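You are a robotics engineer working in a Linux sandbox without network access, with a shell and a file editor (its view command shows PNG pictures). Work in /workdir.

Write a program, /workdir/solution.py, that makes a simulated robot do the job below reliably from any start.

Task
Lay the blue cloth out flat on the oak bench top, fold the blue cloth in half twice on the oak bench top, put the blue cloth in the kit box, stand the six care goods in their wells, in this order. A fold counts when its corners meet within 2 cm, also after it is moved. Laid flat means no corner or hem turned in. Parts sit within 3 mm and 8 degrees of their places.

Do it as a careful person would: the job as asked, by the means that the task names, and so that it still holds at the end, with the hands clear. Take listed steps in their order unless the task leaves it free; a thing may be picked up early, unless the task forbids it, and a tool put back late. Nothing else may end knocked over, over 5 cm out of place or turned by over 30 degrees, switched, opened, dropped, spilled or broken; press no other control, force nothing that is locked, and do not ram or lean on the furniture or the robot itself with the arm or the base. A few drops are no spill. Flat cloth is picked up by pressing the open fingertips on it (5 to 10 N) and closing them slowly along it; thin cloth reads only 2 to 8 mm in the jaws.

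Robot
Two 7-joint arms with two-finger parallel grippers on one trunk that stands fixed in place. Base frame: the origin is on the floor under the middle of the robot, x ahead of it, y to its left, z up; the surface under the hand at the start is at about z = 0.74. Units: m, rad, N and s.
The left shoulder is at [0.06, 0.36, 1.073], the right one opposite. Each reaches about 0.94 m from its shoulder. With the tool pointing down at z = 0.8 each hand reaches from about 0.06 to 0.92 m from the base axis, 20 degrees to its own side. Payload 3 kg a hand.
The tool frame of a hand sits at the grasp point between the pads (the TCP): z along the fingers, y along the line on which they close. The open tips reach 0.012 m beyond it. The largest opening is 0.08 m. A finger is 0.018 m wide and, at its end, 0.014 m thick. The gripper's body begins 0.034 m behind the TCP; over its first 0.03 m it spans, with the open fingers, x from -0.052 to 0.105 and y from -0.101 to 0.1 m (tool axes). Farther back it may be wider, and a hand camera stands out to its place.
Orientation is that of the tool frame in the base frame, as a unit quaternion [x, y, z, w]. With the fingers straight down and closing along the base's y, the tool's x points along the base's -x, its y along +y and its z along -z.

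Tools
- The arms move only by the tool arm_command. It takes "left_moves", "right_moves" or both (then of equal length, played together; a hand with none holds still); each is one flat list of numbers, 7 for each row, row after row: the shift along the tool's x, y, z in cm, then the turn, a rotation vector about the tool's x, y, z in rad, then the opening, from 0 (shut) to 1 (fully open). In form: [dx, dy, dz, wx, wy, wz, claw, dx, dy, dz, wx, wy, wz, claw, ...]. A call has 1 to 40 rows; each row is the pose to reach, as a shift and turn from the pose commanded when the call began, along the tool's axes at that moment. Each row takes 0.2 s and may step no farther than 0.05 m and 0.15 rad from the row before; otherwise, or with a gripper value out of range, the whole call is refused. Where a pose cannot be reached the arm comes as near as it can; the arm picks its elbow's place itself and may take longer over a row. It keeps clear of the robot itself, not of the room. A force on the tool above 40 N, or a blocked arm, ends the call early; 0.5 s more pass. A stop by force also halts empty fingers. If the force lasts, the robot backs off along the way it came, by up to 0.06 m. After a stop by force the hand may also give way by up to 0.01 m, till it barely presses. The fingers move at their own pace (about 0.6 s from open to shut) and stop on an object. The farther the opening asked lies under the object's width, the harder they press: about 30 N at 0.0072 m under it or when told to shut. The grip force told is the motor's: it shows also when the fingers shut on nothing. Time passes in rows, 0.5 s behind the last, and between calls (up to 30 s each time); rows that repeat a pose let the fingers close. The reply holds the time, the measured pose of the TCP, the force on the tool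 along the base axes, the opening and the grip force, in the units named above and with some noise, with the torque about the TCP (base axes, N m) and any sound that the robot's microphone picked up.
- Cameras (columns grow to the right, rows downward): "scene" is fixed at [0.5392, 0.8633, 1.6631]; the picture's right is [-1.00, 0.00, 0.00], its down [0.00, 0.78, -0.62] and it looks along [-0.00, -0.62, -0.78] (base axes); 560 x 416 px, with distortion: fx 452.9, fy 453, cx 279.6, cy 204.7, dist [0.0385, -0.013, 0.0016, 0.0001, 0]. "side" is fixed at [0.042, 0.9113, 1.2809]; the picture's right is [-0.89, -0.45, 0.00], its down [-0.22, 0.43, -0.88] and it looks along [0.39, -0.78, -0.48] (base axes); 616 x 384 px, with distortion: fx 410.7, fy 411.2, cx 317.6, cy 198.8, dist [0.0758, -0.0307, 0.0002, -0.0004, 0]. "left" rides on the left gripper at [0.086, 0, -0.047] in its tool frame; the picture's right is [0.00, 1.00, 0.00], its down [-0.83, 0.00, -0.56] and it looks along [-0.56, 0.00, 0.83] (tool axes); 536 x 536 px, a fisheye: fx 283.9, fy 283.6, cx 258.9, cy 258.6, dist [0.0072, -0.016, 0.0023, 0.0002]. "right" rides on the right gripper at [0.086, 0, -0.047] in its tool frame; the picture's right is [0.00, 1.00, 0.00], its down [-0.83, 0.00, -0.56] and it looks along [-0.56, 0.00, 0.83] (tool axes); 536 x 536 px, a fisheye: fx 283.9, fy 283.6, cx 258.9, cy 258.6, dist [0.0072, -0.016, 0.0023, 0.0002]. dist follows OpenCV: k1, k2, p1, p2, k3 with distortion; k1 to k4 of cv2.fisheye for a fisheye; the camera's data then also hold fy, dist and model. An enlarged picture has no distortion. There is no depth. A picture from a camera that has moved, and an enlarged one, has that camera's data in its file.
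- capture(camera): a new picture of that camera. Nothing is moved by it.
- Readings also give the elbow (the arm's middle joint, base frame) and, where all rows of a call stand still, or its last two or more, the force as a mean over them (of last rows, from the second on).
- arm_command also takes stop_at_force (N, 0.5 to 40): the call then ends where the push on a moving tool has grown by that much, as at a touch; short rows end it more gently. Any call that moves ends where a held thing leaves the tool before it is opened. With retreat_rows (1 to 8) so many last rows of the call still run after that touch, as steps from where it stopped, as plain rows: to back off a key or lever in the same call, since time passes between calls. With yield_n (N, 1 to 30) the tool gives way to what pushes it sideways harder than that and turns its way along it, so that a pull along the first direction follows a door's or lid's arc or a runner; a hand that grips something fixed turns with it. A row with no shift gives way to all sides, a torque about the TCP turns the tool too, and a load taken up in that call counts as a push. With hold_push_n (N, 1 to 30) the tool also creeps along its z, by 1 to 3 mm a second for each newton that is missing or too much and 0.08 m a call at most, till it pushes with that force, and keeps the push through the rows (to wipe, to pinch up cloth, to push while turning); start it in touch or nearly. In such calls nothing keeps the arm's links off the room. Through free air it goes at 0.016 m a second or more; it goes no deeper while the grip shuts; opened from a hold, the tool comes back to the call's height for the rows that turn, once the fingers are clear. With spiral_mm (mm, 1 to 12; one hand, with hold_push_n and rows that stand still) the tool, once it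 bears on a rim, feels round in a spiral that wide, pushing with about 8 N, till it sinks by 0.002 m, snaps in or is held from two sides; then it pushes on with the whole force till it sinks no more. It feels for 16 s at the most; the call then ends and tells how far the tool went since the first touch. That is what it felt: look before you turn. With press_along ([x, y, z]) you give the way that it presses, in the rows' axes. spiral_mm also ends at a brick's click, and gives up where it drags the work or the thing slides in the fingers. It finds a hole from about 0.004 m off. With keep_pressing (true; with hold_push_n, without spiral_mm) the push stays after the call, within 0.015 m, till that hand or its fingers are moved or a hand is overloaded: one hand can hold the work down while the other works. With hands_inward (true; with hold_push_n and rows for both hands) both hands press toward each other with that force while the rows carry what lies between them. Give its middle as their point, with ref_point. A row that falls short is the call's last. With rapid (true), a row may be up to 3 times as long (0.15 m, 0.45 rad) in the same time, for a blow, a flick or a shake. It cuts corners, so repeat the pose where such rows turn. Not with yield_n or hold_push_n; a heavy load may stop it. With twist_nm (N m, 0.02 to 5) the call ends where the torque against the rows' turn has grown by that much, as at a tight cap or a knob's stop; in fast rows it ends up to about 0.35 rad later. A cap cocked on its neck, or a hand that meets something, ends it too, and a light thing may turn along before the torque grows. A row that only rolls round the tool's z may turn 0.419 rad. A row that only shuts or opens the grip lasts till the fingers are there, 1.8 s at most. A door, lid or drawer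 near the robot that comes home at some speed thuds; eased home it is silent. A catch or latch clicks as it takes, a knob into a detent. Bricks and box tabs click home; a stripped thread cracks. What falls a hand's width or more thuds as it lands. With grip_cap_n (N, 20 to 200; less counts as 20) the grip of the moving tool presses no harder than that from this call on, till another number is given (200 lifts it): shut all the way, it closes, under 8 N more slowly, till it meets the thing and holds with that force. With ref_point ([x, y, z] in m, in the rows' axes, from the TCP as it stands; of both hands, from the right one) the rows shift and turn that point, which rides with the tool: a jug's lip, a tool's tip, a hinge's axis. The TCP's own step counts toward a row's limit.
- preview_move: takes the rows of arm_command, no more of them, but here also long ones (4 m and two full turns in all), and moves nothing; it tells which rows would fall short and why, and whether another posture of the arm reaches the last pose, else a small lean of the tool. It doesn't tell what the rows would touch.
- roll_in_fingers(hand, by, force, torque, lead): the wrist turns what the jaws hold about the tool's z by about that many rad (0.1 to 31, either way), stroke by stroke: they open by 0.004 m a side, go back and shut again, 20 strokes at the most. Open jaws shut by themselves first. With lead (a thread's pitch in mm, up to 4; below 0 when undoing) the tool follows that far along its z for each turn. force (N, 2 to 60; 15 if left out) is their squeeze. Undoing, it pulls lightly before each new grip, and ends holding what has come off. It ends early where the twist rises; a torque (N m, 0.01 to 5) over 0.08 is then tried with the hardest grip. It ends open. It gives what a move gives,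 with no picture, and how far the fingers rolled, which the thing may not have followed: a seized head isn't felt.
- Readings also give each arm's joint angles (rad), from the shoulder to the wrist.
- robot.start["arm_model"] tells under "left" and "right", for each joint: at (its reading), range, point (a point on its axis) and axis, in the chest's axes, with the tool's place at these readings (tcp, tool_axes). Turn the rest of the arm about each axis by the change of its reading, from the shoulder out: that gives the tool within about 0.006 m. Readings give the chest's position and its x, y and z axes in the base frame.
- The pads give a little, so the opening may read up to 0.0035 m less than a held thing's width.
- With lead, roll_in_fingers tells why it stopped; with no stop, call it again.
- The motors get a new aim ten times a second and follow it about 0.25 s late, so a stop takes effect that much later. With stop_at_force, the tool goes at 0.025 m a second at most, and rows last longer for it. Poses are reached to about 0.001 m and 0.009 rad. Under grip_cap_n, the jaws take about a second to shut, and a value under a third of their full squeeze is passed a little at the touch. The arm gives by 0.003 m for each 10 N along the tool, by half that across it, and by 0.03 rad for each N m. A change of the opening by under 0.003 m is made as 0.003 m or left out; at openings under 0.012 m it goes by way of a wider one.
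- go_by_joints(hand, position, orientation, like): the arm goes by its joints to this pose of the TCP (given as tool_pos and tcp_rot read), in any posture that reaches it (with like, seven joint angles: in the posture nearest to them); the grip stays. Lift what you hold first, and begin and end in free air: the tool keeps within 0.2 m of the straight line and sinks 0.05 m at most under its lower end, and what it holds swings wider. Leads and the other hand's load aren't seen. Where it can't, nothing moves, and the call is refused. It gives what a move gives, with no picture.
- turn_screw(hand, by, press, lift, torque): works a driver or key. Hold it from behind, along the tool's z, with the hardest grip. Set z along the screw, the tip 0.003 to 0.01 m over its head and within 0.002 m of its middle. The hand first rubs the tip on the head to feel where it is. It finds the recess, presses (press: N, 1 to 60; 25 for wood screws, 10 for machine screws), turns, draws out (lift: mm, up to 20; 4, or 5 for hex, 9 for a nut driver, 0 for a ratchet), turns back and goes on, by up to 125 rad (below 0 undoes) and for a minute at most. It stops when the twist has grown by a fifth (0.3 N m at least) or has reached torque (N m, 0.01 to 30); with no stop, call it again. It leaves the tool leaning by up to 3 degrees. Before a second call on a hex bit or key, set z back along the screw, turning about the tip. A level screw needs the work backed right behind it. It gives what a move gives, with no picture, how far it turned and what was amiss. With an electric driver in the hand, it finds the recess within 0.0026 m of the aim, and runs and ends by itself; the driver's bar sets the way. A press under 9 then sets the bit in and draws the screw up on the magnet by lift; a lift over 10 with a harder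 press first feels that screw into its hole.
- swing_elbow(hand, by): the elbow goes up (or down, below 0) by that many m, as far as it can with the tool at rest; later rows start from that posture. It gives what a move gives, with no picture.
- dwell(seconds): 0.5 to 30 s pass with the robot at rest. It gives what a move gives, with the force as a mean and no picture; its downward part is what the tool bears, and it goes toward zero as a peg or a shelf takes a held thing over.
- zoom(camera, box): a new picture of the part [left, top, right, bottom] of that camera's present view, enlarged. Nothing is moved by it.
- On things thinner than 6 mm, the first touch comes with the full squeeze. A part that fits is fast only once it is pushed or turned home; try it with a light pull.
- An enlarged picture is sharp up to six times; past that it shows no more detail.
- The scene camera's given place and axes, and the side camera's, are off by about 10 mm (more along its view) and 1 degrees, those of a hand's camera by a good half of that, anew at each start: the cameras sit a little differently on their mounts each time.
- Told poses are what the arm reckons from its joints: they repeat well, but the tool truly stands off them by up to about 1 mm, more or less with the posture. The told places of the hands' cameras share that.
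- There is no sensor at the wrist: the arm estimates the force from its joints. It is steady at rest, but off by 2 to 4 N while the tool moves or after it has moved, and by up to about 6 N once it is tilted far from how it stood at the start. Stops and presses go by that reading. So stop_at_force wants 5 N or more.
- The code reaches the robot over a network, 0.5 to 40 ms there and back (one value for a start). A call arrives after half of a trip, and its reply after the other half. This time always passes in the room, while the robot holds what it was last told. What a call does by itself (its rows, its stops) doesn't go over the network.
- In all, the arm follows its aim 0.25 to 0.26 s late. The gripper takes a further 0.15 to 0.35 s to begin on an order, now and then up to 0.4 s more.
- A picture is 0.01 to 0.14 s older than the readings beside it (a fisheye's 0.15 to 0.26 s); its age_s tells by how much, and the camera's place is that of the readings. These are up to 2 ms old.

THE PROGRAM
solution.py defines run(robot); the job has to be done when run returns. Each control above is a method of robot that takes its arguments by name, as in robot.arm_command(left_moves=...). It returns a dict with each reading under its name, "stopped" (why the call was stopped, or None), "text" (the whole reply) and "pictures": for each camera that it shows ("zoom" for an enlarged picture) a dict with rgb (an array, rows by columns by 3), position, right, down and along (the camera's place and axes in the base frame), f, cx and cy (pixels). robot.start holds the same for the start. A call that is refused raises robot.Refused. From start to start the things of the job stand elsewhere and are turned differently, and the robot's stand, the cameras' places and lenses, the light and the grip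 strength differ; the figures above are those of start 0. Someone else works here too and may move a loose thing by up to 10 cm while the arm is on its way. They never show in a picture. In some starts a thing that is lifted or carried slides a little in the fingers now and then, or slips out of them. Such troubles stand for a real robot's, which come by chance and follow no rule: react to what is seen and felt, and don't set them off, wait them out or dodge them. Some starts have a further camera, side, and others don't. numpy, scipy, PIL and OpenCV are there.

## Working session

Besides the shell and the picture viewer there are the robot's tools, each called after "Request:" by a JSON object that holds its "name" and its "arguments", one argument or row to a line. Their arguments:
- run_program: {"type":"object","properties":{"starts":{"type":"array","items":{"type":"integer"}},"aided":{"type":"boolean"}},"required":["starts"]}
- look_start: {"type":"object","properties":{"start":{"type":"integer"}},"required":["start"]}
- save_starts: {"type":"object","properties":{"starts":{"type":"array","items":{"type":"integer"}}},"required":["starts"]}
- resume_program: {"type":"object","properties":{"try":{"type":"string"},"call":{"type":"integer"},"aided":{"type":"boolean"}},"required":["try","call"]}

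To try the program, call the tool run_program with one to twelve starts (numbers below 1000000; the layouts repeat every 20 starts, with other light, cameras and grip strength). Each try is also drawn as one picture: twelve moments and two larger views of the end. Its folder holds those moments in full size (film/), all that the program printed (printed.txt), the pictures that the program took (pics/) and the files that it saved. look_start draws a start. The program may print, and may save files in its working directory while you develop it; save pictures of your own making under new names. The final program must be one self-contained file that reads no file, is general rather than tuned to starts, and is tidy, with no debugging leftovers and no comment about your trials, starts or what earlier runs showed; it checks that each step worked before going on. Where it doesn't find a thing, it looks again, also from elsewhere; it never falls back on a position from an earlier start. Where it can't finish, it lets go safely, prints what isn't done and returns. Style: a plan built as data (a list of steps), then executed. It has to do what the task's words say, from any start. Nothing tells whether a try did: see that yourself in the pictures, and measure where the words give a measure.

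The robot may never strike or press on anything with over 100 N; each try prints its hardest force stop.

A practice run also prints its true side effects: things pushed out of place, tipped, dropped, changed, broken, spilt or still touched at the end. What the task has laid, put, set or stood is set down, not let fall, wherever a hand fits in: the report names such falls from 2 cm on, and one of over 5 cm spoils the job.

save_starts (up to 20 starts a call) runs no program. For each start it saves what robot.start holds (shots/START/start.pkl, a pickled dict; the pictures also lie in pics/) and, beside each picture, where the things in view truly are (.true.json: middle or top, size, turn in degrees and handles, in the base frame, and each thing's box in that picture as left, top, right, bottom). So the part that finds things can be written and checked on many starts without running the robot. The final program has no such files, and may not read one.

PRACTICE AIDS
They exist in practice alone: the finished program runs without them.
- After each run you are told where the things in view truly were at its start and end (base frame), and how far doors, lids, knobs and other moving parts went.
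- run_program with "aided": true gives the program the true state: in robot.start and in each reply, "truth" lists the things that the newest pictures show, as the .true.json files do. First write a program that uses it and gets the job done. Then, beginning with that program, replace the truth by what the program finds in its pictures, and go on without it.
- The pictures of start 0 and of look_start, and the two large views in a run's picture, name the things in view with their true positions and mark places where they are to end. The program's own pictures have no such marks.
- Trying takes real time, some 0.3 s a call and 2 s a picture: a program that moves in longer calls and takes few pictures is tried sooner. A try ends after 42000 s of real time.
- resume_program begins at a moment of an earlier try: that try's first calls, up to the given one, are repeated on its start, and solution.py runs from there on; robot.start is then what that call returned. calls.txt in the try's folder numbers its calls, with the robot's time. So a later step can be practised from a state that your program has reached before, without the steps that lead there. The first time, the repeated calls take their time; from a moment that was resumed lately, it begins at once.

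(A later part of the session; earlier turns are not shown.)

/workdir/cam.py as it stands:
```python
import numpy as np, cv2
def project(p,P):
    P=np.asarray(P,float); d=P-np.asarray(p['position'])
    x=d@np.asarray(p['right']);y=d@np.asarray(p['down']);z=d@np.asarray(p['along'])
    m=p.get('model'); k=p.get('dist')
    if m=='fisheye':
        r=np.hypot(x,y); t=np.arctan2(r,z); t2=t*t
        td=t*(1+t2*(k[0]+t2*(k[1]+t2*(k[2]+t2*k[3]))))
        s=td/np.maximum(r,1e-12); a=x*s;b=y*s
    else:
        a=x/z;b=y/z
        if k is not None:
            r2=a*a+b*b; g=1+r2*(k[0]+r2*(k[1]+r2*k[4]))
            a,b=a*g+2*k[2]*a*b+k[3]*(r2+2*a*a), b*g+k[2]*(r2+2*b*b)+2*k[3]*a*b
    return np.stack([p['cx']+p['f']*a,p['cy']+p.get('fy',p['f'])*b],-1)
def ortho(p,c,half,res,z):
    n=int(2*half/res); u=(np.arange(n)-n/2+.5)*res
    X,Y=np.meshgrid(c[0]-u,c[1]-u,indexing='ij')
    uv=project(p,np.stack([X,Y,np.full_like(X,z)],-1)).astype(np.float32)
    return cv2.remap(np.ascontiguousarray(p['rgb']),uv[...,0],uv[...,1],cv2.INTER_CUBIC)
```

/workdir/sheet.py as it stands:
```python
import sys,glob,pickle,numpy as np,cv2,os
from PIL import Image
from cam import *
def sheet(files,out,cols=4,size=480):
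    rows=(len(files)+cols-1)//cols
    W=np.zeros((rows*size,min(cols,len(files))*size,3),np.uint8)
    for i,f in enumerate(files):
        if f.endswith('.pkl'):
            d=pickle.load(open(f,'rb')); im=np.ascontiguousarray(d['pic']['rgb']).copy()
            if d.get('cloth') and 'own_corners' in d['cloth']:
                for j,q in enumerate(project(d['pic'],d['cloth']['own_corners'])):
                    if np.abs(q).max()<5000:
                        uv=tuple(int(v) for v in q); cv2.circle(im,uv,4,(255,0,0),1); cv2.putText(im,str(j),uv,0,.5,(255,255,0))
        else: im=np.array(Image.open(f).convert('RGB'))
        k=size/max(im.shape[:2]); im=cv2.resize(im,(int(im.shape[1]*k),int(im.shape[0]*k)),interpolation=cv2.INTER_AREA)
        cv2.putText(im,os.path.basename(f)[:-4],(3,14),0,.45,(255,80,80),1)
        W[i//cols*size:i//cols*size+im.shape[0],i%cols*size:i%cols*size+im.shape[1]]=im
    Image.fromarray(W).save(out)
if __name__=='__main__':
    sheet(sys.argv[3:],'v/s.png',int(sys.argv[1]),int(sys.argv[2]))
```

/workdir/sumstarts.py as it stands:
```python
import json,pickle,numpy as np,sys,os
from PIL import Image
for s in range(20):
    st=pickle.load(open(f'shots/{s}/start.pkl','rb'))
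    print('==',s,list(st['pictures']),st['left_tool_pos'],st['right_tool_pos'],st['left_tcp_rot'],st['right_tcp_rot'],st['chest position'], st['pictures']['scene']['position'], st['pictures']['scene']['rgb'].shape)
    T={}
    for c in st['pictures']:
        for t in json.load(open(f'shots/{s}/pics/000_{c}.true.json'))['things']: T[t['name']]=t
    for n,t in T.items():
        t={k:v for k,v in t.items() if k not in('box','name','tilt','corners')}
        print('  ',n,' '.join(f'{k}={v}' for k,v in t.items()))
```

View /workdir/start0/pics/000_scene.png

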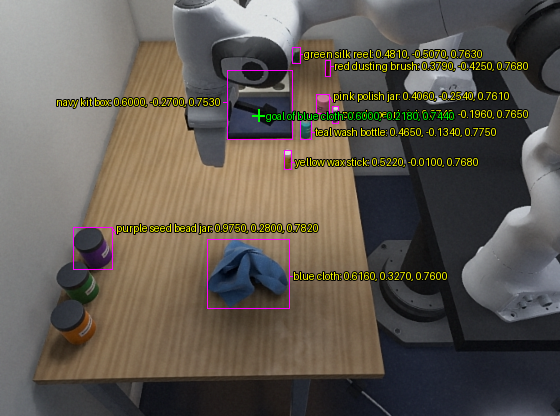

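```bash
cd /workdir; ls runs/005_start1 runs/005_start4 runs/004_start1; python3 sheet.py 4 400 runs/005_start1/snap*tail*.pkl runs/005_start1/snap*tri*.pkl runs/005_start1/snap*flat*.pkl runs/005_start4/snap*tail*.pkl runs/005_start4/snap*tri*.pkl runs/005_start4/snap*flat*.pkl; python3 sumstarts.py
```

```text
runs/004_start1:
calls.txt
film
film.png
log.txt
pics
printed.txt
snap01_hang_right.pkl
snap02_around_right.pkl
snap03_caught_right.pkl
snap04_both_side.pkl
snap05_cornerhang_left.pkl
snap06_cornerhang_left.pkl
snap07_cornerhang_left.pkl
snap08_cornerhang_left.pkl
snap09_cornerhang_left.pkl
snap10_around_left.pkl
snap11_caught_left.pkl
snap12_spread_side.pkl
snap13_spread_scene.pkl
snap14_laid_side.pkl
snap15_top_left.pkl
solution.py

runs/005_start1:
calls.txt
film
film.png
log.txt
pics
printed.txt
snap01_tail1_left.pkl
snap02_pinch_left.pkl
snap03_tail2_right.pkl
snap04_pinch_right.pkl
snap05_tri_left.pkl
snap06_pinch_left.pkl
snap07_laid_side.pkl
snap08_flat_left.pkl
solution.py

runs/005_start4:
calls.txt
film
film.png
log.txt
pics
printed.txt
snap01_tail1_left.pkl
snap02_pinch_left.pkl
snap03_tail2_right.pkl
snap04_pinch_right.pkl
snap05_tri_left.pkl
snap06_pinch_left.pkl
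snap07_laid_side.pkl
snap08_flat_left.pkl
solution.py
== 0 ['scene', 'right', 'left', 'side'] [0.6581, 0.2306, 1.0665] [0.5939, -0.3332, 0.9815] [0.0, 1.0, 0.0, 0.0] [0.0, 1.0, 0.0, 0.0] [0.0001, -0.0002, 1.0729] [0.5392 0.8633 1.6631] (416, 560, 3)
   blue cloth centre=[0.616, 0.327, 0.76] top_z=0.799 own_corners=[[0.531, 0.369, 0.746], [0.606, 0.312, 0.741], [0.586, 0.267, 0.743], [0.659, 0.414, 0.741]] lies_open=0.24
   oak bench top top=[0.69, -0.04, 0.74] size=[1.18, 0.68] yaw=-90.0
   kit box top=[0.6, -0.218, 0.744] size=[0.184, 0.182] yaw=-90.0
   teal wash bottle centre=[0.465, -0.134, 0.775] size=[0.031, 0.031, 0.07] yaw=-50.0 foot_top_z=[0.74, 0.81]
   yellow wax stick centre=[0.522, -0.01, 0.768] size=[0.02, 0.02, 0.056] yaw=143.0 foot_top_z=[0.74, 0.796]
   pink polish jar centre=[0.406, -0.254, 0.761] size=[0.038, 0.038, 0.042] yaw=-122.0 foot_top_z=[0.74, 0.782]
   red dusting brush centre=[0.379, -0.425, 0.768] size=[0.014, 0.014, 0.057] yaw=6.0 foot_top_z=[0.74, 0.797]
   green silk reel centre=[0.481, -0.507, 0.763] size=[0.025, 0.025, 0.046] yaw=149.0 foot_top_z=[0.74, 0.786]
   purple pearl vial centre=[0.374, -0.196, 0.765] size=[0.016, 0.016, 0.05] yaw=101.0 foot_top_z=[0.74, 0.79]
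   navy kit box centre=[0.6, -0.27, 0.753] size=[0.296, 0.19, 0.026] yaw=-90.0 foot_top_z=[0.74, 0.766]
   purple seed bead jar centre=[0.975, 0.28, 0.782] size=[0.062, 0.062, 0.084] yaw=-81.0 foot_top_z=[0.74, 0.824]
== 1 ['scene', 'right', 'left', 'side'] [0.4804, 0.0669, 1.0182] [0.4622, -0.3552, 1.0411] [0.0, 1.0, 0.0, -0.001] [-0.003, 1.0, -0.002, 0.0] [0.0001, -0.0001, 1.0732] [0.928  0.7754 1.6119] (416, 560, 3)
   blue cloth centre=[0.677, 0.166, 0.76] top_z=0.799 own_corners=[[0.602, 0.236, 0.744], [0.647, 0.173, 0.743], [0.642, 0.098, 0.772], [0.762, 0.228, 0.741]] lies_open=0.25
   oak bench top top=[0.74, -0.14, 0.74] size=[1.18, 0.68] yaw=-90.0
   kit box top=[0.65, -0.318, 0.744] size=[0.184, 0.182] yaw=-90.0
   teal wash bottle centre=[0.498, -0.26, 0.775] size=[0.031, 0.031, 0.07] yaw=-16.0 foot_top_z=[0.74, 0.81]
   yellow wax stick centre=[0.443, -0.365, 0.768] size=[0.02, 0.02, 0.056] yaw=30.0 foot_top_z=[0.74, 0.796]
   pink polish jar centre=[0.594, -0.109, 0.761] size=[0.038, 0.038, 0.042] yaw=7.0 foot_top_z=[0.74, 0.782]
   red dusting brush centre=[0.512, -0.447, 0.768] size=[0.014, 0.014, 0.057] yaw=33.0 foot_top_z=[0.74, 0.797]
   green silk reel centre=[0.418, -0.279, 0.763] size=[0.025, 0.025, 0.046] yaw=161.0 foot_top_z=[0.74, 0.786]
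   purple pearl vial centre=[0.568, -0.182, 0.765] size=[0.016, 0.016, 0.05] yaw=167.0 foot_top_z=[0.74, 0.79]
   navy kit box centre=[0.65, -0.37, 0.753] size=[0.296, 0.19, 0.026] yaw=-90.0 foot_top_z=[0.74, 0.766]
== 2 ['scene', 'right', 'left', 'side'] [0.483, 0.0473, 0.9987] [0.4179, -0.3606, 1.0743] [0.0, 1.0, 0.0, 0.0] [0.0, 1.0, 0.0, 0.0] [0.0001, 0.0, 1.0733] [0.3999 0.9002 1.578 ] (416, 560, 3)
   blue cloth centre=[0.53, 0.279, 0.759] top_z=0.797 own_corners=[[0.459, 0.334, 0.76], [0.521, 0.277, 0.74], [0.5, 0.222, 0.742], [0.576, 0.364, 0.741]] lies_open=0.26
   oak bench top top=[0.59, -0.09, 0.74] size=[1.18, 0.68] yaw=-90.0
   kit box top=[0.5, -0.268, 0.744] size=[0.184, 0.182] yaw=-90.0
   teal wash bottle centre=[0.283, -0.321, 0.775] size=[0.031, 0.031, 0.07] yaw=44.0 foot_top_z=[0.74, 0.81]
   yellow wax stick centre=[0.377, -0.058, 0.768] size=[0.02, 0.02, 0.056] yaw=-34.0 foot_top_z=[0.74, 0.796]
   pink polish jar centre=[0.299, -0.205, 0.761] size=[0.038, 0.038, 0.042] yaw=108.0 foot_top_z=[0.74, 0.782]
   red dusting brush centre=[0.355, -0.404, 0.768] size=[0.014, 0.014, 0.057] yaw=11.0 foot_top_z=[0.74, 0.797]
   green silk reel centre=[0.36, -0.578, 0.763] size=[0.025, 0.025, 0.046] yaw=87.0 foot_top_z=[0.74, 0.786]
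   purple pearl vial centre=[0.33, -0.513, 0.765] size=[0.016, 0.016, 0.05] yaw=-81.0 foot_top_z=[0.74, 0.79]
   navy kit box centre=[0.5, -0.32, 0.753] size=[0.296, 0.19, 0.026] yaw=-90.0 foot_top_z=[0.74, 0.766]
== 3 ['scene', 'right', 'left', 'side'] [0.5956, 0.2632, 1.0202] [0.501, -0.2438, 1.0876] [-0.001, 1.0, 0.0, 0.0] [-0.001, 1.0, 0.0, 0.0] [0.0, -0.0002, 1.073] [0.1363 1.4334 1.3292] (416, 560, 3)
   blue cloth centre=[0.566, 0.358, 0.76] top_z=0.796 own_corners=[[0.463, 0.354, 0.749], [0.539, 0.319, 0.743], [0.6, 0.264, 0.757], [0.611, 0.438, 0.741]] lies_open=0.25
   oak bench top top=[0.69, 0.01, 0.74] size=[1.18, 0.68] yaw=-90.0
   kit box top=[0.6, -0.168, 0.744] size=[0.184, 0.182] yaw=-90.0
   teal wash bottle centre=[0.383, -0.354, 0.775] size=[0.031, 0.031, 0.07] yaw=135.0 foot_top_z=[0.74, 0.81]
   yellow wax stick centre=[0.533, -0.441, 0.768] size=[0.02, 0.02, 0.056] yaw=7.0 foot_top_z=[0.74, 0.796]
   pink polish jar centre=[0.516, 0.053, 0.761] size=[0.038, 0.038, 0.042] yaw=-88.0 foot_top_z=[0.74, 0.782]
   red dusting brush centre=[0.371, -0.238, 0.768] size=[0.014, 0.014, 0.057] yaw=-4.0 foot_top_z=[0.74, 0.797]
   green silk reel centre=[0.455, -0.262, 0.763] size=[0.025, 0.025, 0.046] yaw=111.0 foot_top_z=[0.74, 0.786]
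   purple pearl vial centre=[0.405, -0.305, 0.765] size=[0.016, 0.016, 0.05] yaw=-14.0 foot_top_z=[0.74, 0.79]
   navy kit box centre=[0.6, -0.22, 0.753] size=[0.296, 0.19, 0.026] yaw=-90.0 foot_top_z=[0.74, 0.766]
== 4 ['scene', 'right', 'left', 'side'] [0.676, 0.1743, 0.9984] [0.5761, -0.3574, 1.0492] [0.0, 1.0, 0.0, 0.0] [0.0, 1.0, 0.0, 0.0] [-0.0001, 0.0002, 1.0729] [ 0.7601 -0.0502  2.0992] (416, 560, 3)
   blue cloth centre=[0.604, 0.157, 0.759] top_z=0.792 own_corners=[[0.535, 0.229, 0.755], [0.58, 0.163, 0.741], [0.575, 0.091, 0.745], [0.69, 0.21, 0.741]] lies_open=0.29
   oak bench top top=[0.74, -0.09, 0.74] size=[1.18, 0.68] yaw=-90.0
   kit box top=[0.65, -0.268, 0.744] size=[0.184, 0.182] yaw=-90.0
   teal wash bottle centre=[0.471, -0.191, 0.775] size=[0.031, 0.031, 0.07] yaw=-63.0 foot_top_z=[0.74, 0.81]
   yellow wax stick centre=[0.48, -0.312, 0.768] size=[0.02, 0.02, 0.056] yaw=83.0 foot_top_z=[0.74, 0.796]
   pink polish jar centre=[0.446, -0.111, 0.761] size=[0.038, 0.038, 0.042] yaw=-118.0 foot_top_z=[0.74, 0.782]
   red dusting brush centre=[0.457, -0.486, 0.768] size=[0.014, 0.014, 0.057] yaw=1.0 foot_top_z=[0.74, 0.797]
   green silk reel centre=[0.466, -0.379, 0.763] size=[0.025, 0.025, 0.046] yaw=-96.0 foot_top_z=[0.74, 0.786]
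   purple pearl vial centre=[0.526, -0.042, 0.765] size=[0.016, 0.016, 0.05] yaw=79.0 foot_top_z=[0.74, 0.79]
   navy kit box centre=[0.65, -0.32, 0.753] size=[0.296, 0.19, 0.026] yaw=-90.0 foot_top_z=[0.74, 0.766]
   purple seed bead jar centre=[1.025, 0.23, 0.782] size=[0.062, 0.062, 0.084] yaw=-81.0 foot_top_z=[0.74, 0.824]
   green seed bead jar centre=[1.035, 0.32, 0.782] size=[0.062, 0.062, 0.084] yaw=-90.0 foot_top_z=[0.74, 0.824]
== 5 ['scene', 'right', 'left', 'side'] [0.5148, 0.1834, 1.0278] [0.4989, -0.2317, 1.04] [0.001, 1.0, 0.0, 0.0] [0.0, 1.0, 0.0, 0.0] [0.0001, -0.0001, 1.0728] [0.7766 0.1811 2.0862] (416, 560, 3)
   blue cloth centre=[0.547, 0.423, 0.757] top_z=0.793 own_corners=[[0.471, 0.487, 0.746], [0.535, 0.417, 0.74], [0.527, 0.293, 0.741], [0.634, 0.503, 0.741]] lies_open=0.32
   oak bench top top=[0.64, 0.06, 0.74] size=[1.18, 0.68] yaw=-90.0
   kit box top=[0.55, -0.118, 0.744] size=[0.184, 0.182] yaw=-90.0
   teal wash bottle centre=[0.33, -0.331, 0.775] size=[0.031, 0.031, 0.07] yaw=81.0 foot_top_z=[0.74, 0.81]
   yellow wax stick centre=[0.417, -0.362, 0.768] size=[0.02, 0.02, 0.056] yaw=157.0 foot_top_z=[0.74, 0.796]
   pink polish jar centre=[0.388, -0.159, 0.761] size=[0.038, 0.038, 0.042] yaw=-132.0 foot_top_z=[0.74, 0.782]
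   red dusting brush centre=[0.49, -0.429, 0.768] size=[0.014, 0.014, 0.057] yaw=26.0 foot_top_z=[0.74, 0.797]
   green silk reel centre=[0.33, -0.229, 0.763] size=[0.025, 0.025, 0.046] yaw=24.0 foot_top_z=[0.74, 0.786]
   purple pearl vial centre=[0.412, 0.035, 0.765] size=[0.016, 0.016, 0.05] yaw=-66.0 foot_top_z=[0.74, 0.79]
   navy kit box centre=[0.55, -0.17, 0.753] size=[0.296, 0.19, 0.026] yaw=-90.0 foot_top_z=[0.74, 0.766]
== 6 ['scene', 'right', 'left', 'side'] [0.4802, 0.0689, 0.983] [0.5461, -0.3347, 1.0632] [0.0, 1.0, 0.0, 0.0] [0.0, 1.0, 0.0, -0.001] [-0.0001, 0.0, 1.0729] [0.2639 0.8626 1.5719] (416, 560, 3)
   blue cloth centre=[0.456, 0.239, 0.761] top_z=0.796 own_corners=[[0.374, 0.268, 0.753], [0.447, 0.235, 0.741], [0.422, 0.182, 0.741], [0.501, 0.337, 0.741]] lies_open=0.24
   oak bench top top=[0.59, -0.09, 0.74] size=[1.18, 0.68] yaw=-90.0
   kit box top=[0.5, -0.268, 0.744] size=[0.184, 0.182] yaw=-90.0
   teal wash bottle centre=[0.408, -0.503, 0.775] size=[0.031, 0.031, 0.07] yaw=-80.0 foot_top_z=[0.74, 0.81]
   yellow wax stick centre=[0.364, -0.231, 0.768] size=[0.02, 0.02, 0.056] yaw=68.0 foot_top_z=[0.74, 0.796]
   pink polish jar centre=[0.374, -0.119, 0.761] size=[0.038, 0.038, 0.042] yaw=7.0 foot_top_z=[0.74, 0.782]
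   red dusting brush centre=[0.303, -0.413, 0.768] size=[0.014, 0.014, 0.057] yaw=-24.0 foot_top_z=[0.74, 0.797]
   green silk reel centre=[0.36, -0.288, 0.763] size=[0.025, 0.025, 0.046] yaw=93.0 foot_top_z=[0.74, 0.786]
   purple pearl vial centre=[0.29, -0.493, 0.765] size=[0.016, 0.016, 0.05] yaw=-11.0 foot_top_z=[0.74, 0.79]
   navy kit box centre=[0.5, -0.32, 0.753] size=[0.296, 0.19, 0.026] yaw=-90.0 foot_top_z=[0.74, 0.766]
== 7 ['scene', 'right', 'left', 'side'] [0.5914, 0.1984, 1.0437] [0.4455, -0.2693, 1.0391] [0.001, 1.0, 0.0, 0.0] [0.0, 1.0, 0.0, 0.0] [-0.0, -0.0, 1.0728] [0.1631 0.9059 1.4863] (416, 560, 3)
   blue cloth centre=[0.534, 0.314, 0.757] top_z=0.795 own_corners=[[0.43, 0.328, 0.745], [0.517, 0.303, 0.741], [0.589, 0.198, 0.742], [0.58, 0.395, 0.741]] lies_open=0.3
   oak bench top top=[0.59, -0.09, 0.74] size=[1.18, 0.68] yaw=-90.0
   kit box top=[0.5, -0.268, 0.744] size=[0.184, 0.182] yaw=-90.0
   teal wash bottle centre=[0.292, -0.108, 0.775] size=[0.031, 0.031, 0.07] yaw=39.0 foot_top_z=[0.74, 0.81]
   yellow wax stick centre=[0.282, -0.403, 0.768] size=[0.02, 0.02, 0.056] yaw=43.0 foot_top_z=[0.74, 0.796]
   pink polish jar centre=[0.32, -0.32, 0.761] size=[0.038, 0.038, 0.042] yaw=63.0 foot_top_z=[0.74, 0.782]
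   red dusting brush centre=[0.402, -0.496, 0.768] size=[0.014, 0.014, 0.057] yaw=13.0 foot_top_z=[0.74, 0.797]
   green silk reel centre=[0.301, -0.252, 0.763] size=[0.025, 0.025, 0.046] yaw=32.0 foot_top_z=[0.74, 0.786]
   purple pearl vial centre=[0.361, -0.07, 0.765] size=[0.016, 0.016, 0.05] yaw=-60.0 foot_top_z=[0.74, 0.79]
   navy kit box centre=[0.5, -0.32, 0.753] size=[0.296, 0.19, 0.026] yaw=-90.0 foot_top_z=[0.74, 0.766]
   purple seed bead jar centre=[0.875, 0.23, 0.782] size=[0.062, 0.062, 0.084] yaw=-81.0 foot_top_z=[0.74, 0.824]
   green seed bead jar centre=[0.885, 0.32, 0.782] size=[0.062, 0.062, 0.084] yaw=-90.0 foot_top_z=[0.74, 0.824]
   orange seed bead jar centre=[0.87, 0.41, 0.782] size=[0.062, 0.062, 0.084] yaw=-99.0 foot_top_z=[0.74, 0.824]
== 8 ['scene', 'right', 'left', 'side'] [0.4807, 0.2654, 1.0732] [0.6502, -0.1814, 1.0325] [0.0, 1.0, 0.0, 0.0] [0.0, 1.0, 0.0, 0.0] [0.0001, -0.0001, 1.0729] [0.2304 1.0258 1.5747] (416, 560, 3)
   blue cloth centre=[0.451, 0.435, 0.758] top_z=0.79 own_corners=[[0.351, 0.44, 0.751], [0.434, 0.422, 0.741], [0.473, 0.364, 0.755], [0.446, 0.542, 0.741]] lies_open=0.29
   oak bench top top=[0.54, 0.06, 0.74] size=[1.18, 0.68] yaw=-90.0
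   kit box top=[0.45, -0.118, 0.744] size=[0.184, 0.182] yaw=-90.0
   teal wash bottle centre=[0.269, 0.069, 0.775] size=[0.031, 0.031, 0.07] yaw=47.0 foot_top_z=[0.74, 0.81]
   yellow wax stick centre=[0.306, -0.005, 0.768] size=[0.02, 0.02, 0.056] yaw=-146.0 foot_top_z=[0.74, 0.796]
   pink polish jar centre=[0.29, -0.191, 0.761] size=[0.038, 0.038, 0.042] yaw=88.0 foot_top_z=[0.74, 0.782]
   red dusting brush centre=[0.396, -0.369, 0.768] size=[0.014, 0.014, 0.057] yaw=3.0 foot_top_z=[0.74, 0.797]
   green silk reel centre=[0.315, -0.313, 0.763] size=[0.025, 0.025, 0.046] yaw=177.0 foot_top_z=[0.74, 0.786]
   purple pearl vial centre=[0.255, -0.276, 0.765] size=[0.016, 0.016, 0.05] yaw=146.0 foot_top_z=[0.74, 0.79]
   navy kit box centre=[0.45, -0.17, 0.753] size=[0.296, 0.19, 0.026] yaw=-90.0 foot_top_z=[0.74, 0.766]
== 9 ['scene', 'right', 'left', 'side'] [0.5423, 0.1109, 1.0828] [0.5496, -0.3284, 0.9869] [0.0, 1.0, 0.0, 0.0] [0.0, 1.0, 0.0, 0.0] [0.0001, -0.0001, 1.0731] [0.1927 0.7433 1.6919] (416, 560, 3)
   blue cloth centre=[0.584, 0.232, 0.756] top_z=0.789 own_corners=[[0.508, 0.314, 0.753], [0.561, 0.233, 0.741], [0.592, 0.089, 0.741], [0.651, 0.296, 0.741]] lies_open=0.31
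   oak bench top top=[0.64, -0.09, 0.74] size=[1.18, 0.68] yaw=-90.0
   kit box top=[0.55, -0.268, 0.744] size=[0.184, 0.182] yaw=-90.0
   teal wash bottle centre=[0.352, -0.225, 0.775] size=[0.031, 0.031, 0.07] yaw=7.0 foot_top_z=[0.74, 0.81]
   yellow wax stick centre=[0.411, -0.225, 0.768] size=[0.02, 0.02, 0.056] yaw=156.0 foot_top_z=[0.74, 0.796]
   pink polish jar centre=[0.434, -0.123, 0.761] size=[0.038, 0.038, 0.042] yaw=100.0 foot_top_z=[0.74, 0.782]
   red dusting brush centre=[0.387, -0.48, 0.768] size=[0.014, 0.014, 0.057] yaw=-18.0 foot_top_z=[0.74, 0.797]
   green silk reel centre=[0.317, -0.292, 0.763] size=[0.025, 0.025, 0.046] yaw=80.0 foot_top_z=[0.74, 0.786]
   purple pearl vial centre=[0.385, -0.341, 0.765] size=[0.016, 0.016, 0.05] yaw=173.0 foot_top_z=[0.74, 0.79]
   navy kit box centre=[0.55, -0.32, 0.753] size=[0.296, 0.19, 0.026] yaw=-90.0 foot_top_z=[0.74, 0.766]
== 10 ['scene', 'right', 'left', 'side'] [0.6035, 0.1539, 1.0475] [0.4869, -0.3814, 0.9839] [0.0, 1.0, 0.0, 0.0] [0.0, 1.0, 0.0, 0.0] [0.0001, 0.0, 1.0731] [0.3598 1.226  2.2713] (416, 560, 3)
   blue cloth centre=[0.641, 0.133, 0.757] top_z=0.794 own_corners=[[0.541, 0.146, 0.747], [0.625, 0.119, 0.741], [0.672, 0.08, 0.757], [0.672, 0.227, 0.741]] lies_open=0.29
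   oak bench top top=[0.74, -0.14, 0.74] size=[1.18, 0.68] yaw=-90.0
   kit box top=[0.65, -0.318, 0.744] size=[0.184, 0.182] yaw=-90.0
   teal wash bottle centre=[0.438, -0.357, 0.775] size=[0.031, 0.031, 0.07] yaw=-147.0 foot_top_z=[0.74, 0.81]
   yellow wax stick centre=[0.558, -0.622, 0.768] size=[0.02, 0.02, 0.056] yaw=-147.0 foot_top_z=[0.74, 0.796]
   pink polish jar centre=[0.459, -0.272, 0.761] size=[0.038, 0.038, 0.042] yaw=156.0 foot_top_z=[0.74, 0.782]
   red dusting brush centre=[0.603, -0.543, 0.768] size=[0.014, 0.014, 0.057] yaw=-23.0 foot_top_z=[0.74, 0.797]
   green silk reel centre=[0.499, -0.127, 0.763] size=[0.025, 0.025, 0.046] yaw=114.0 foot_top_z=[0.74, 0.786]
   purple pearl vial centre=[0.517, -0.513, 0.765] size=[0.016, 0.016, 0.05] yaw=-130.0 foot_top_z=[0.74, 0.79]
   navy kit box centre=[0.65, -0.37, 0.753] size=[0.296, 0.19, 0.026] yaw=-90.0 foot_top_z=[0.74, 0.766]
== 11 ['scene', 'right', 'left', 'side'] [0.6719, 0.0375, 1.0161] [0.4978, -0.488, 1.0122] [0.0, 1.0, 0.0, 0.0] [0.0, 1.0, 0.0, 0.0] [-0.0002, -0.0001, 1.073] [0.5447 0.8689 1.5474] (416, 560, 3)
   blue cloth centre=[0.533, 0.17, 0.757] top_z=0.799 own_corners=[[0.439, 0.212, 0.746], [0.51, 0.169, 0.742], [0.549, 0.03, 0.742], [0.609, 0.223, 0.741]] lies_open=0.31
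   oak bench top top=[0.64, -0.14, 0.74] size=[1.18, 0.68] yaw=-90.0
   kit box top=[0.55, -0.318, 0.744] size=[0.184, 0.182] yaw=-90.0
   teal wash bottle centre=[0.34, -0.265, 0.775] size=[0.031, 0.031, 0.07] yaw=-128.0 foot_top_z=[0.74, 0.81]
   yellow wax stick centre=[0.326, -0.553, 0.768] size=[0.02, 0.02, 0.056] yaw=-123.0 foot_top_z=[0.74, 0.796]
   pink polish jar centre=[0.409, -0.449, 0.761] size=[0.038, 0.038, 0.042] yaw=142.0 foot_top_z=[0.74, 0.782]
   red dusting brush centre=[0.374, -0.387, 0.768] size=[0.014, 0.014, 0.057] yaw=-31.0 foot_top_z=[0.74, 0.797]
   green silk reel centre=[0.375, -0.648, 0.763] size=[0.025, 0.025, 0.046] yaw=-165.0 foot_top_z=[0.74, 0.786]
   purple pearl vial centre=[0.455, -0.073, 0.765] size=[0.016, 0.016, 0.05] yaw=-166.0 foot_top_z=[0.74, 0.79]
   navy kit box centre=[0.55, -0.37, 0.753] size=[0.296, 0.19, 0.026] yaw=-90.0 foot_top_z=[0.74, 0.766]
   purple seed bead jar centre=[0.925, 0.18, 0.782] size=[0.062, 0.062, 0.084] yaw=-81.0 foot_top_z=[0.74, 0.824]
   green seed bead jar centre=[0.935, 0.27, 0.782] size=[0.062, 0.062, 0.084] yaw=-90.0 foot_top_z=[0.74, 0.824]
== 12 ['scene', 'right', 'left', 'side'] [0.5235, 0.2892, 0.9914] [0.4954, -0.2554, 0.9909] [-0.001, 1.0, 0.0, 0.0] [0.0, 1.0, 0.0, 0.0] [-0.0001, 0.0002, 1.073] [1.0135 0.8966 1.6133] (416, 560, 3)
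   blue cloth centre=[0.696, 0.382, 0.759] top_z=0.799 own_corners=[[0.611, 0.443, 0.751], [0.672, 0.391, 0.741], [0.667, 0.324, 0.753], [0.773, 0.479, 0.741]] lies_open=0.32
   oak bench top top=[0.79, 0.01, 0.74] size=[1.18, 0.68] yaw=-90.0
   kit box top=[0.7, -0.168, 0.744] size=[0.184, 0.182] yaw=-90.0
   teal wash bottle centre=[0.643, 0.089, 0.775] size=[0.031, 0.031, 0.07] yaw=47.0 foot_top_z=[0.74, 0.81]
   yellow wax stick centre=[0.518, -0.219, 0.768] size=[0.02, 0.02, 0.056] yaw=27.0 foot_top_z=[0.74, 0.796]
   pink polish jar centre=[0.568, -0.428, 0.761] size=[0.038, 0.038, 0.042] yaw=144.0 foot_top_z=[0.74, 0.782]
   red dusting brush centre=[0.514, -0.387, 0.768] size=[0.014, 0.014, 0.057] yaw=4.0 foot_top_z=[0.74, 0.797]
   green silk reel centre=[0.552, -0.097, 0.763] size=[0.025, 0.025, 0.046] yaw=155.0 foot_top_z=[0.74, 0.786]
   purple pearl vial centre=[0.483, -0.304, 0.765] size=[0.016, 0.016, 0.05] yaw=-70.0 foot_top_z=[0.74, 0.79]
   navy kit box centre=[0.7, -0.22, 0.753] size=[0.296, 0.19, 0.026] yaw=-90.0 foot_top_z=[0.74, 0.766]
== 13 ['scene', 'right', 'left', 'side'] [0.5981, 0.2269, 1.0499] [0.5203, -0.2714, 1.0857] [0.001, 1.0, 0.0, 0.0] [0.0, 1.0, 0.0, 0.0] [-0.0, -0.0, 1.0729] [1.0096 0.7026 1.7879] (416, 560, 3)
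   blue cloth centre=[0.685, 0.319, 0.758] top_z=0.793 own_corners=[[0.607, 0.379, 0.76], [0.66, 0.32, 0.741], [0.645, 0.234, 0.742], [0.757, 0.397, 0.742]] lies_open=0.29
   oak bench top top=[0.79, -0.04, 0.74] size=[1.18, 0.68] yaw=-90.0
   kit box top=[0.7, -0.218, 0.744] size=[0.184, 0.182] yaw=-90.0
   teal wash bottle centre=[0.534, -0.465, 0.775] size=[0.031, 0.031, 0.07] yaw=65.0 foot_top_z=[0.74, 0.81]
   yellow wax stick centre=[0.46, -0.355, 0.768] size=[0.02, 0.02, 0.056] yaw=57.0 foot_top_z=[0.74, 0.796]
   pink polish jar centre=[0.53, -0.217, 0.761] size=[0.038, 0.038, 0.042] yaw=150.0 foot_top_z=[0.74, 0.782]
   red dusting brush centre=[0.492, -0.405, 0.768] size=[0.014, 0.014, 0.057] yaw=-17.0 foot_top_z=[0.74, 0.797]
   green silk reel centre=[0.546, -0.378, 0.763] size=[0.025, 0.025, 0.046] yaw=-158.0 foot_top_z=[0.74, 0.786]
   purple pearl vial centre=[0.55, -0.116, 0.765] size=[0.016, 0.016, 0.05] yaw=-31.0 foot_top_z=[0.74, 0.79]
   navy kit box centre=[0.7, -0.27, 0.753] size=[0.296, 0.19, 0.026] yaw=-90.0 foot_top_z=[0.74, 0.766]
== 14 ['scene', 'right', 'left', 'side'] [0.5152, 0.0684, 1.0034] [0.4496, -0.2479, 1.0781] [0.0, 1.0, 0.0, 0.0] [0.0, 1.0, 0.0, 0.001] [0.0, -0.0001, 1.0731] [0.4843 0.9398 1.4869] (416, 560, 3)
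   blue cloth centre=[0.588, 0.299, 0.759] top_z=0.798 own_corners=[[0.49, 0.338, 0.746], [0.573, 0.29, 0.741], [0.641, 0.175, 0.773], [0.635, 0.4, 0.741]] lies_open=0.31
   oak bench top top=[0.69, -0.09, 0.74] size=[1.18, 0.68] yaw=-90.0
   kit box top=[0.6, -0.268, 0.744] size=[0.184, 0.182] yaw=-90.0
   teal wash bottle centre=[0.427, -0.377, 0.775] size=[0.031, 0.031, 0.07] yaw=-166.0 foot_top_z=[0.74, 0.81]
   yellow wax stick centre=[0.442, -0.305, 0.768] size=[0.02, 0.02, 0.056] yaw=26.0 foot_top_z=[0.74, 0.796]
   pink polish jar centre=[0.447, -0.185, 0.761] size=[0.038, 0.038, 0.042] yaw=-3.0 foot_top_z=[0.74, 0.782]
   red dusting brush centre=[0.449, -0.51, 0.768] size=[0.014, 0.014, 0.057] yaw=3.0 foot_top_z=[0.74, 0.797]
   green silk reel centre=[0.375, -0.416, 0.763] size=[0.025, 0.025, 0.046] yaw=30.0 foot_top_z=[0.74, 0.786]
   purple pearl vial centre=[0.505, -0.043, 0.765] size=[0.016, 0.016, 0.05] yaw=12.0 foot_top_z=[0.74, 0.79]
   navy kit box centre=[0.6, -0.32, 0.753] size=[0.296, 0.19, 0.026] yaw=-90.0 foot_top_z=[0.74, 0.766]
== 15 ['scene', 'right', 'left', 'side'] [0.603, 0.1384, 1.0101] [0.5563, -0.3617, 0.9827] [-0.001, 1.0, 0.0, 0.0] [0.0, 1.0, 0.0, 0.0] [0.0001, -0.0, 1.073] [1.0072 0.8896 2.085 ] (416, 560, 3)
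   blue cloth centre=[0.677, 0.316, 0.76] top_z=0.801 own_corners=[[0.601, 0.383, 0.754], [0.661, 0.314, 0.742], [0.638, 0.249, 0.754], [0.753, 0.364, 0.741]] lies_open=0.25
   oak bench top top=[0.79, -0.04, 0.74] size=[1.18, 0.68] yaw=-90.0
   kit box top=[0.7, -0.218, 0.744] size=[0.184, 0.182] yaw=-90.0
   teal wash bottle centre=[0.629, -0.538, 0.775] size=[0.031, 0.031, 0.07] yaw=134.0 foot_top_z=[0.74, 0.81]
   yellow wax stick centre=[0.567, -0.274, 0.768] size=[0.02, 0.02, 0.056] yaw=173.0 foot_top_z=[0.74, 0.796]
   pink polish jar centre=[0.503, -0.189, 0.761] size=[0.038, 0.038, 0.042] yaw=-16.0 foot_top_z=[0.74, 0.782]
   red dusting brush centre=[0.473, -0.366, 0.768] size=[0.014, 0.014, 0.057] yaw=14.0 foot_top_z=[0.74, 0.797]
   green silk reel centre=[0.614, -0.08, 0.763] size=[0.025, 0.025, 0.046] yaw=30.0 foot_top_z=[0.74, 0.786]
   purple pearl vial centre=[0.569, -0.452, 0.765] size=[0.016, 0.016, 0.05] yaw=172.0 foot_top_z=[0.74, 0.79]
   navy kit box centre=[0.7, -0.27, 0.753] size=[0.296, 0.19, 0.026] yaw=-90.0 foot_top_z=[0.74, 0.766]
== 16 ['scene', 'right', 'left', 'side'] [0.4085, -0.0387, 1.0795] [0.3737, -0.3862, 1.0252] [0.0, 1.0, 0.0, 0.0] [0.0, 1.0, 0.0, 0.0] [-0.0, 0.0002, 1.0731] [0.6473 0.7638 1.617 ] (416, 560, 3)
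   blue cloth centre=[0.58, 0.122, 0.759] top_z=0.796 own_corners=[[0.49, 0.161, 0.746], [0.555, 0.113, 0.741], [0.558, 0.06, 0.741], [0.643, 0.226, 0.742]] lies_open=0.28
   oak bench top top=[0.64, -0.19, 0.74] size=[1.18, 0.68] yaw=-90.0
   kit box top=[0.55, -0.368, 0.744] size=[0.184, 0.182] yaw=-90.0
   teal wash bottle centre=[0.397, -0.269, 0.775] size=[0.031, 0.031, 0.07] yaw=-92.0 foot_top_z=[0.74, 0.81]
   yellow wax stick centre=[0.33, -0.369, 0.768] size=[0.02, 0.02, 0.056] yaw=71.0 foot_top_z=[0.74, 0.796]
   pink polish jar centre=[0.39, -0.493, 0.761] size=[0.038, 0.038, 0.042] yaw=126.0 foot_top_z=[0.74, 0.782]
   red dusting brush centre=[0.488, -0.602, 0.768] size=[0.014, 0.014, 0.057] yaw=-29.0 foot_top_z=[0.74, 0.797]
   green silk reel centre=[0.382, -0.63, 0.763] size=[0.025, 0.025, 0.046] yaw=-2.0 foot_top_z=[0.74, 0.786]
   purple pearl vial centre=[0.423, -0.76, 0.765] size=[0.016, 0.016, 0.05] yaw=-21.0 foot_top_z=[0.74, 0.79]
   navy kit box centre=[0.55, -0.42, 0.753] size=[0.296, 0.19, 0.026] yaw=-90.0 foot_top_z=[0.74, 0.766]
== 17 ['scene', 'right', 'left', 'side'] [0.4698, 0.2728, 0.9961] [0.5466, -0.2196, 1.0373] [0.001, 1.0, 0.0, 0.0] [0.0, 1.0, 0.0, 0.0] [0.0001, -0.0001, 1.0731] [0.8656 1.014  1.5477] (416, 560, 3)
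   blue cloth centre=[0.541, 0.432, 0.757] top_z=0.791 own_corners=[[0.441, 0.451, 0.766], [0.514, 0.42, 0.742], [0.547, 0.33, 0.755], [0.595, 0.526, 0.741]] lies_open=0.27
   oak bench top top=[0.64, 0.06, 0.74] size=[1.18, 0.68] yaw=-90.0
   kit box top=[0.55, -0.118, 0.744] size=[0.184, 0.182] yaw=-90.0
   teal wash bottle centre=[0.382, -0.184, 0.775] size=[0.031, 0.031, 0.07] yaw=-36.0 foot_top_z=[0.74, 0.81]
   yellow wax stick centre=[0.518, -0.381, 0.768] size=[0.02, 0.02, 0.056] yaw=64.0 foot_top_z=[0.74, 0.796]
   pink polish jar centre=[0.429, 0.098, 0.761] size=[0.038, 0.038, 0.042] yaw=82.0 foot_top_z=[0.74, 0.782]
   red dusting brush centre=[0.475, -0.379, 0.768] size=[0.014, 0.014, 0.057] yaw=-8.0 foot_top_z=[0.74, 0.797]
   green silk reel centre=[0.386, -0.44, 0.763] size=[0.025, 0.025, 0.046] yaw=-28.0 foot_top_z=[0.74, 0.786]
   purple pearl vial centre=[0.439, -0.375, 0.765] size=[0.016, 0.016, 0.05] yaw=109.0 foot_top_z=[0.74, 0.79]
   navy kit box centre=[0.55, -0.17, 0.753] size=[0.296, 0.19, 0.026] yaw=-90.0 foot_top_z=[0.74, 0.766]
== 18 ['scene', 'right', 'left', 'side'] [0.6165, 0.19, 1.0006] [0.5719, -0.2625, 1.0216] [0.0, 1.0, 0.0, 0.0] [0.0, 1.0, 0.0, 0.0] [-0.0, -0.0, 1.0729] [0.3116 0.8711 1.6318] (416, 560, 3)
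   blue cloth centre=[0.644, 0.336, 0.758] top_z=0.796 own_corners=[[0.549, 0.361, 0.762], [0.623, 0.332, 0.741], [0.617, 0.275, 0.755], [0.681, 0.449, 0.741]] lies_open=0.29
   oak bench top top=[0.69, 0.01, 0.74] size=[1.18, 0.68] yaw=-90.0
   kit box top=[0.6, -0.168, 0.744] size=[0.184, 0.182] yaw=-90.0
   teal wash bottle centre=[0.533, -0.497, 0.775] size=[0.031, 0.031, 0.07] yaw=136.0 foot_top_z=[0.74, 0.81]
   yellow wax stick centre=[0.396, -0.26, 0.768] size=[0.02, 0.02, 0.056] yaw=-74.0 foot_top_z=[0.74, 0.796]
   pink polish jar centre=[0.565, -0.009, 0.761] size=[0.038, 0.038, 0.042] yaw=-105.0 foot_top_z=[0.74, 0.782]
   red dusting brush centre=[0.408, -0.408, 0.768] size=[0.014, 0.014, 0.057] yaw=-8.0 foot_top_z=[0.74, 0.797]
   green silk reel centre=[0.446, -0.416, 0.763] size=[0.025, 0.025, 0.046] yaw=88.0 foot_top_z=[0.74, 0.786]
   purple pearl vial centre=[0.474, -0.211, 0.765] size=[0.016, 0.016, 0.05] yaw=117.0 foot_top_z=[0.74, 0.79]
   navy kit box centre=[0.6, -0.22, 0.753] size=[0.296, 0.19, 0.026] yaw=-90.0 foot_top_z=[0.74, 0.766]
   purple seed bead jar centre=[0.975, 0.33, 0.782] size=[0.062, 0.062, 0.084] yaw=-81.0 foot_top_z=[0.74, 0.824]
== 19 ['scene', 'right', 'left', 'side'] [0.4077, 0.0501, 1.066] [0.4842, -0.3874, 1.0516] [0.0, 1.0, 0.0, 0.0] [0.001, 1.0, 0.0, 0.0] [0.0, -0.0002, 1.0728] [0.8189 0.8509 1.5935] (416, 560, 3)
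   blue cloth centre=[0.611, 0.202, 0.758] top_z=0.799 own_corners=[[0.538, 0.257, 0.745], [0.604, 0.197, 0.741], [0.569, 0.162, 0.75], [0.68, 0.276, 0.741]] lies_open=0.25
   oak bench top top=[0.64, -0.09, 0.74] size=[1.18, 0.68] yaw=-90.0
   kit box top=[0.55, -0.268, 0.744] size=[0.184, 0.182] yaw=-90.0
   teal wash bottle centre=[0.343, -0.332, 0.775] size=[0.031, 0.031, 0.07] yaw=171.0 foot_top_z=[0.74, 0.81]
   yellow wax stick centre=[0.415, -0.397, 0.768] size=[0.02, 0.02, 0.056] yaw=-124.0 foot_top_z=[0.74, 0.796]
   pink polish jar centre=[0.356, -0.255, 0.761] size=[0.038, 0.038, 0.042] yaw=15.0 foot_top_z=[0.74, 0.782]
   red dusting brush centre=[0.393, -0.468, 0.768] size=[0.014, 0.014, 0.057] yaw=23.0 foot_top_z=[0.74, 0.797]
   green silk reel centre=[0.34, -0.553, 0.763] size=[0.025, 0.025, 0.046] yaw=96.0 foot_top_z=[0.74, 0.786]
   purple pearl vial centre=[0.439, -0.517, 0.765] size=[0.016, 0.016, 0.05] yaw=-50.0 foot_top_z=[0.74, 0.79]
   navy kit box centre=[0.55, -0.32, 0.753] size=[0.296, 0.19, 0.026] yaw=-90.0 foot_top_z=[0.74, 0.766]
```

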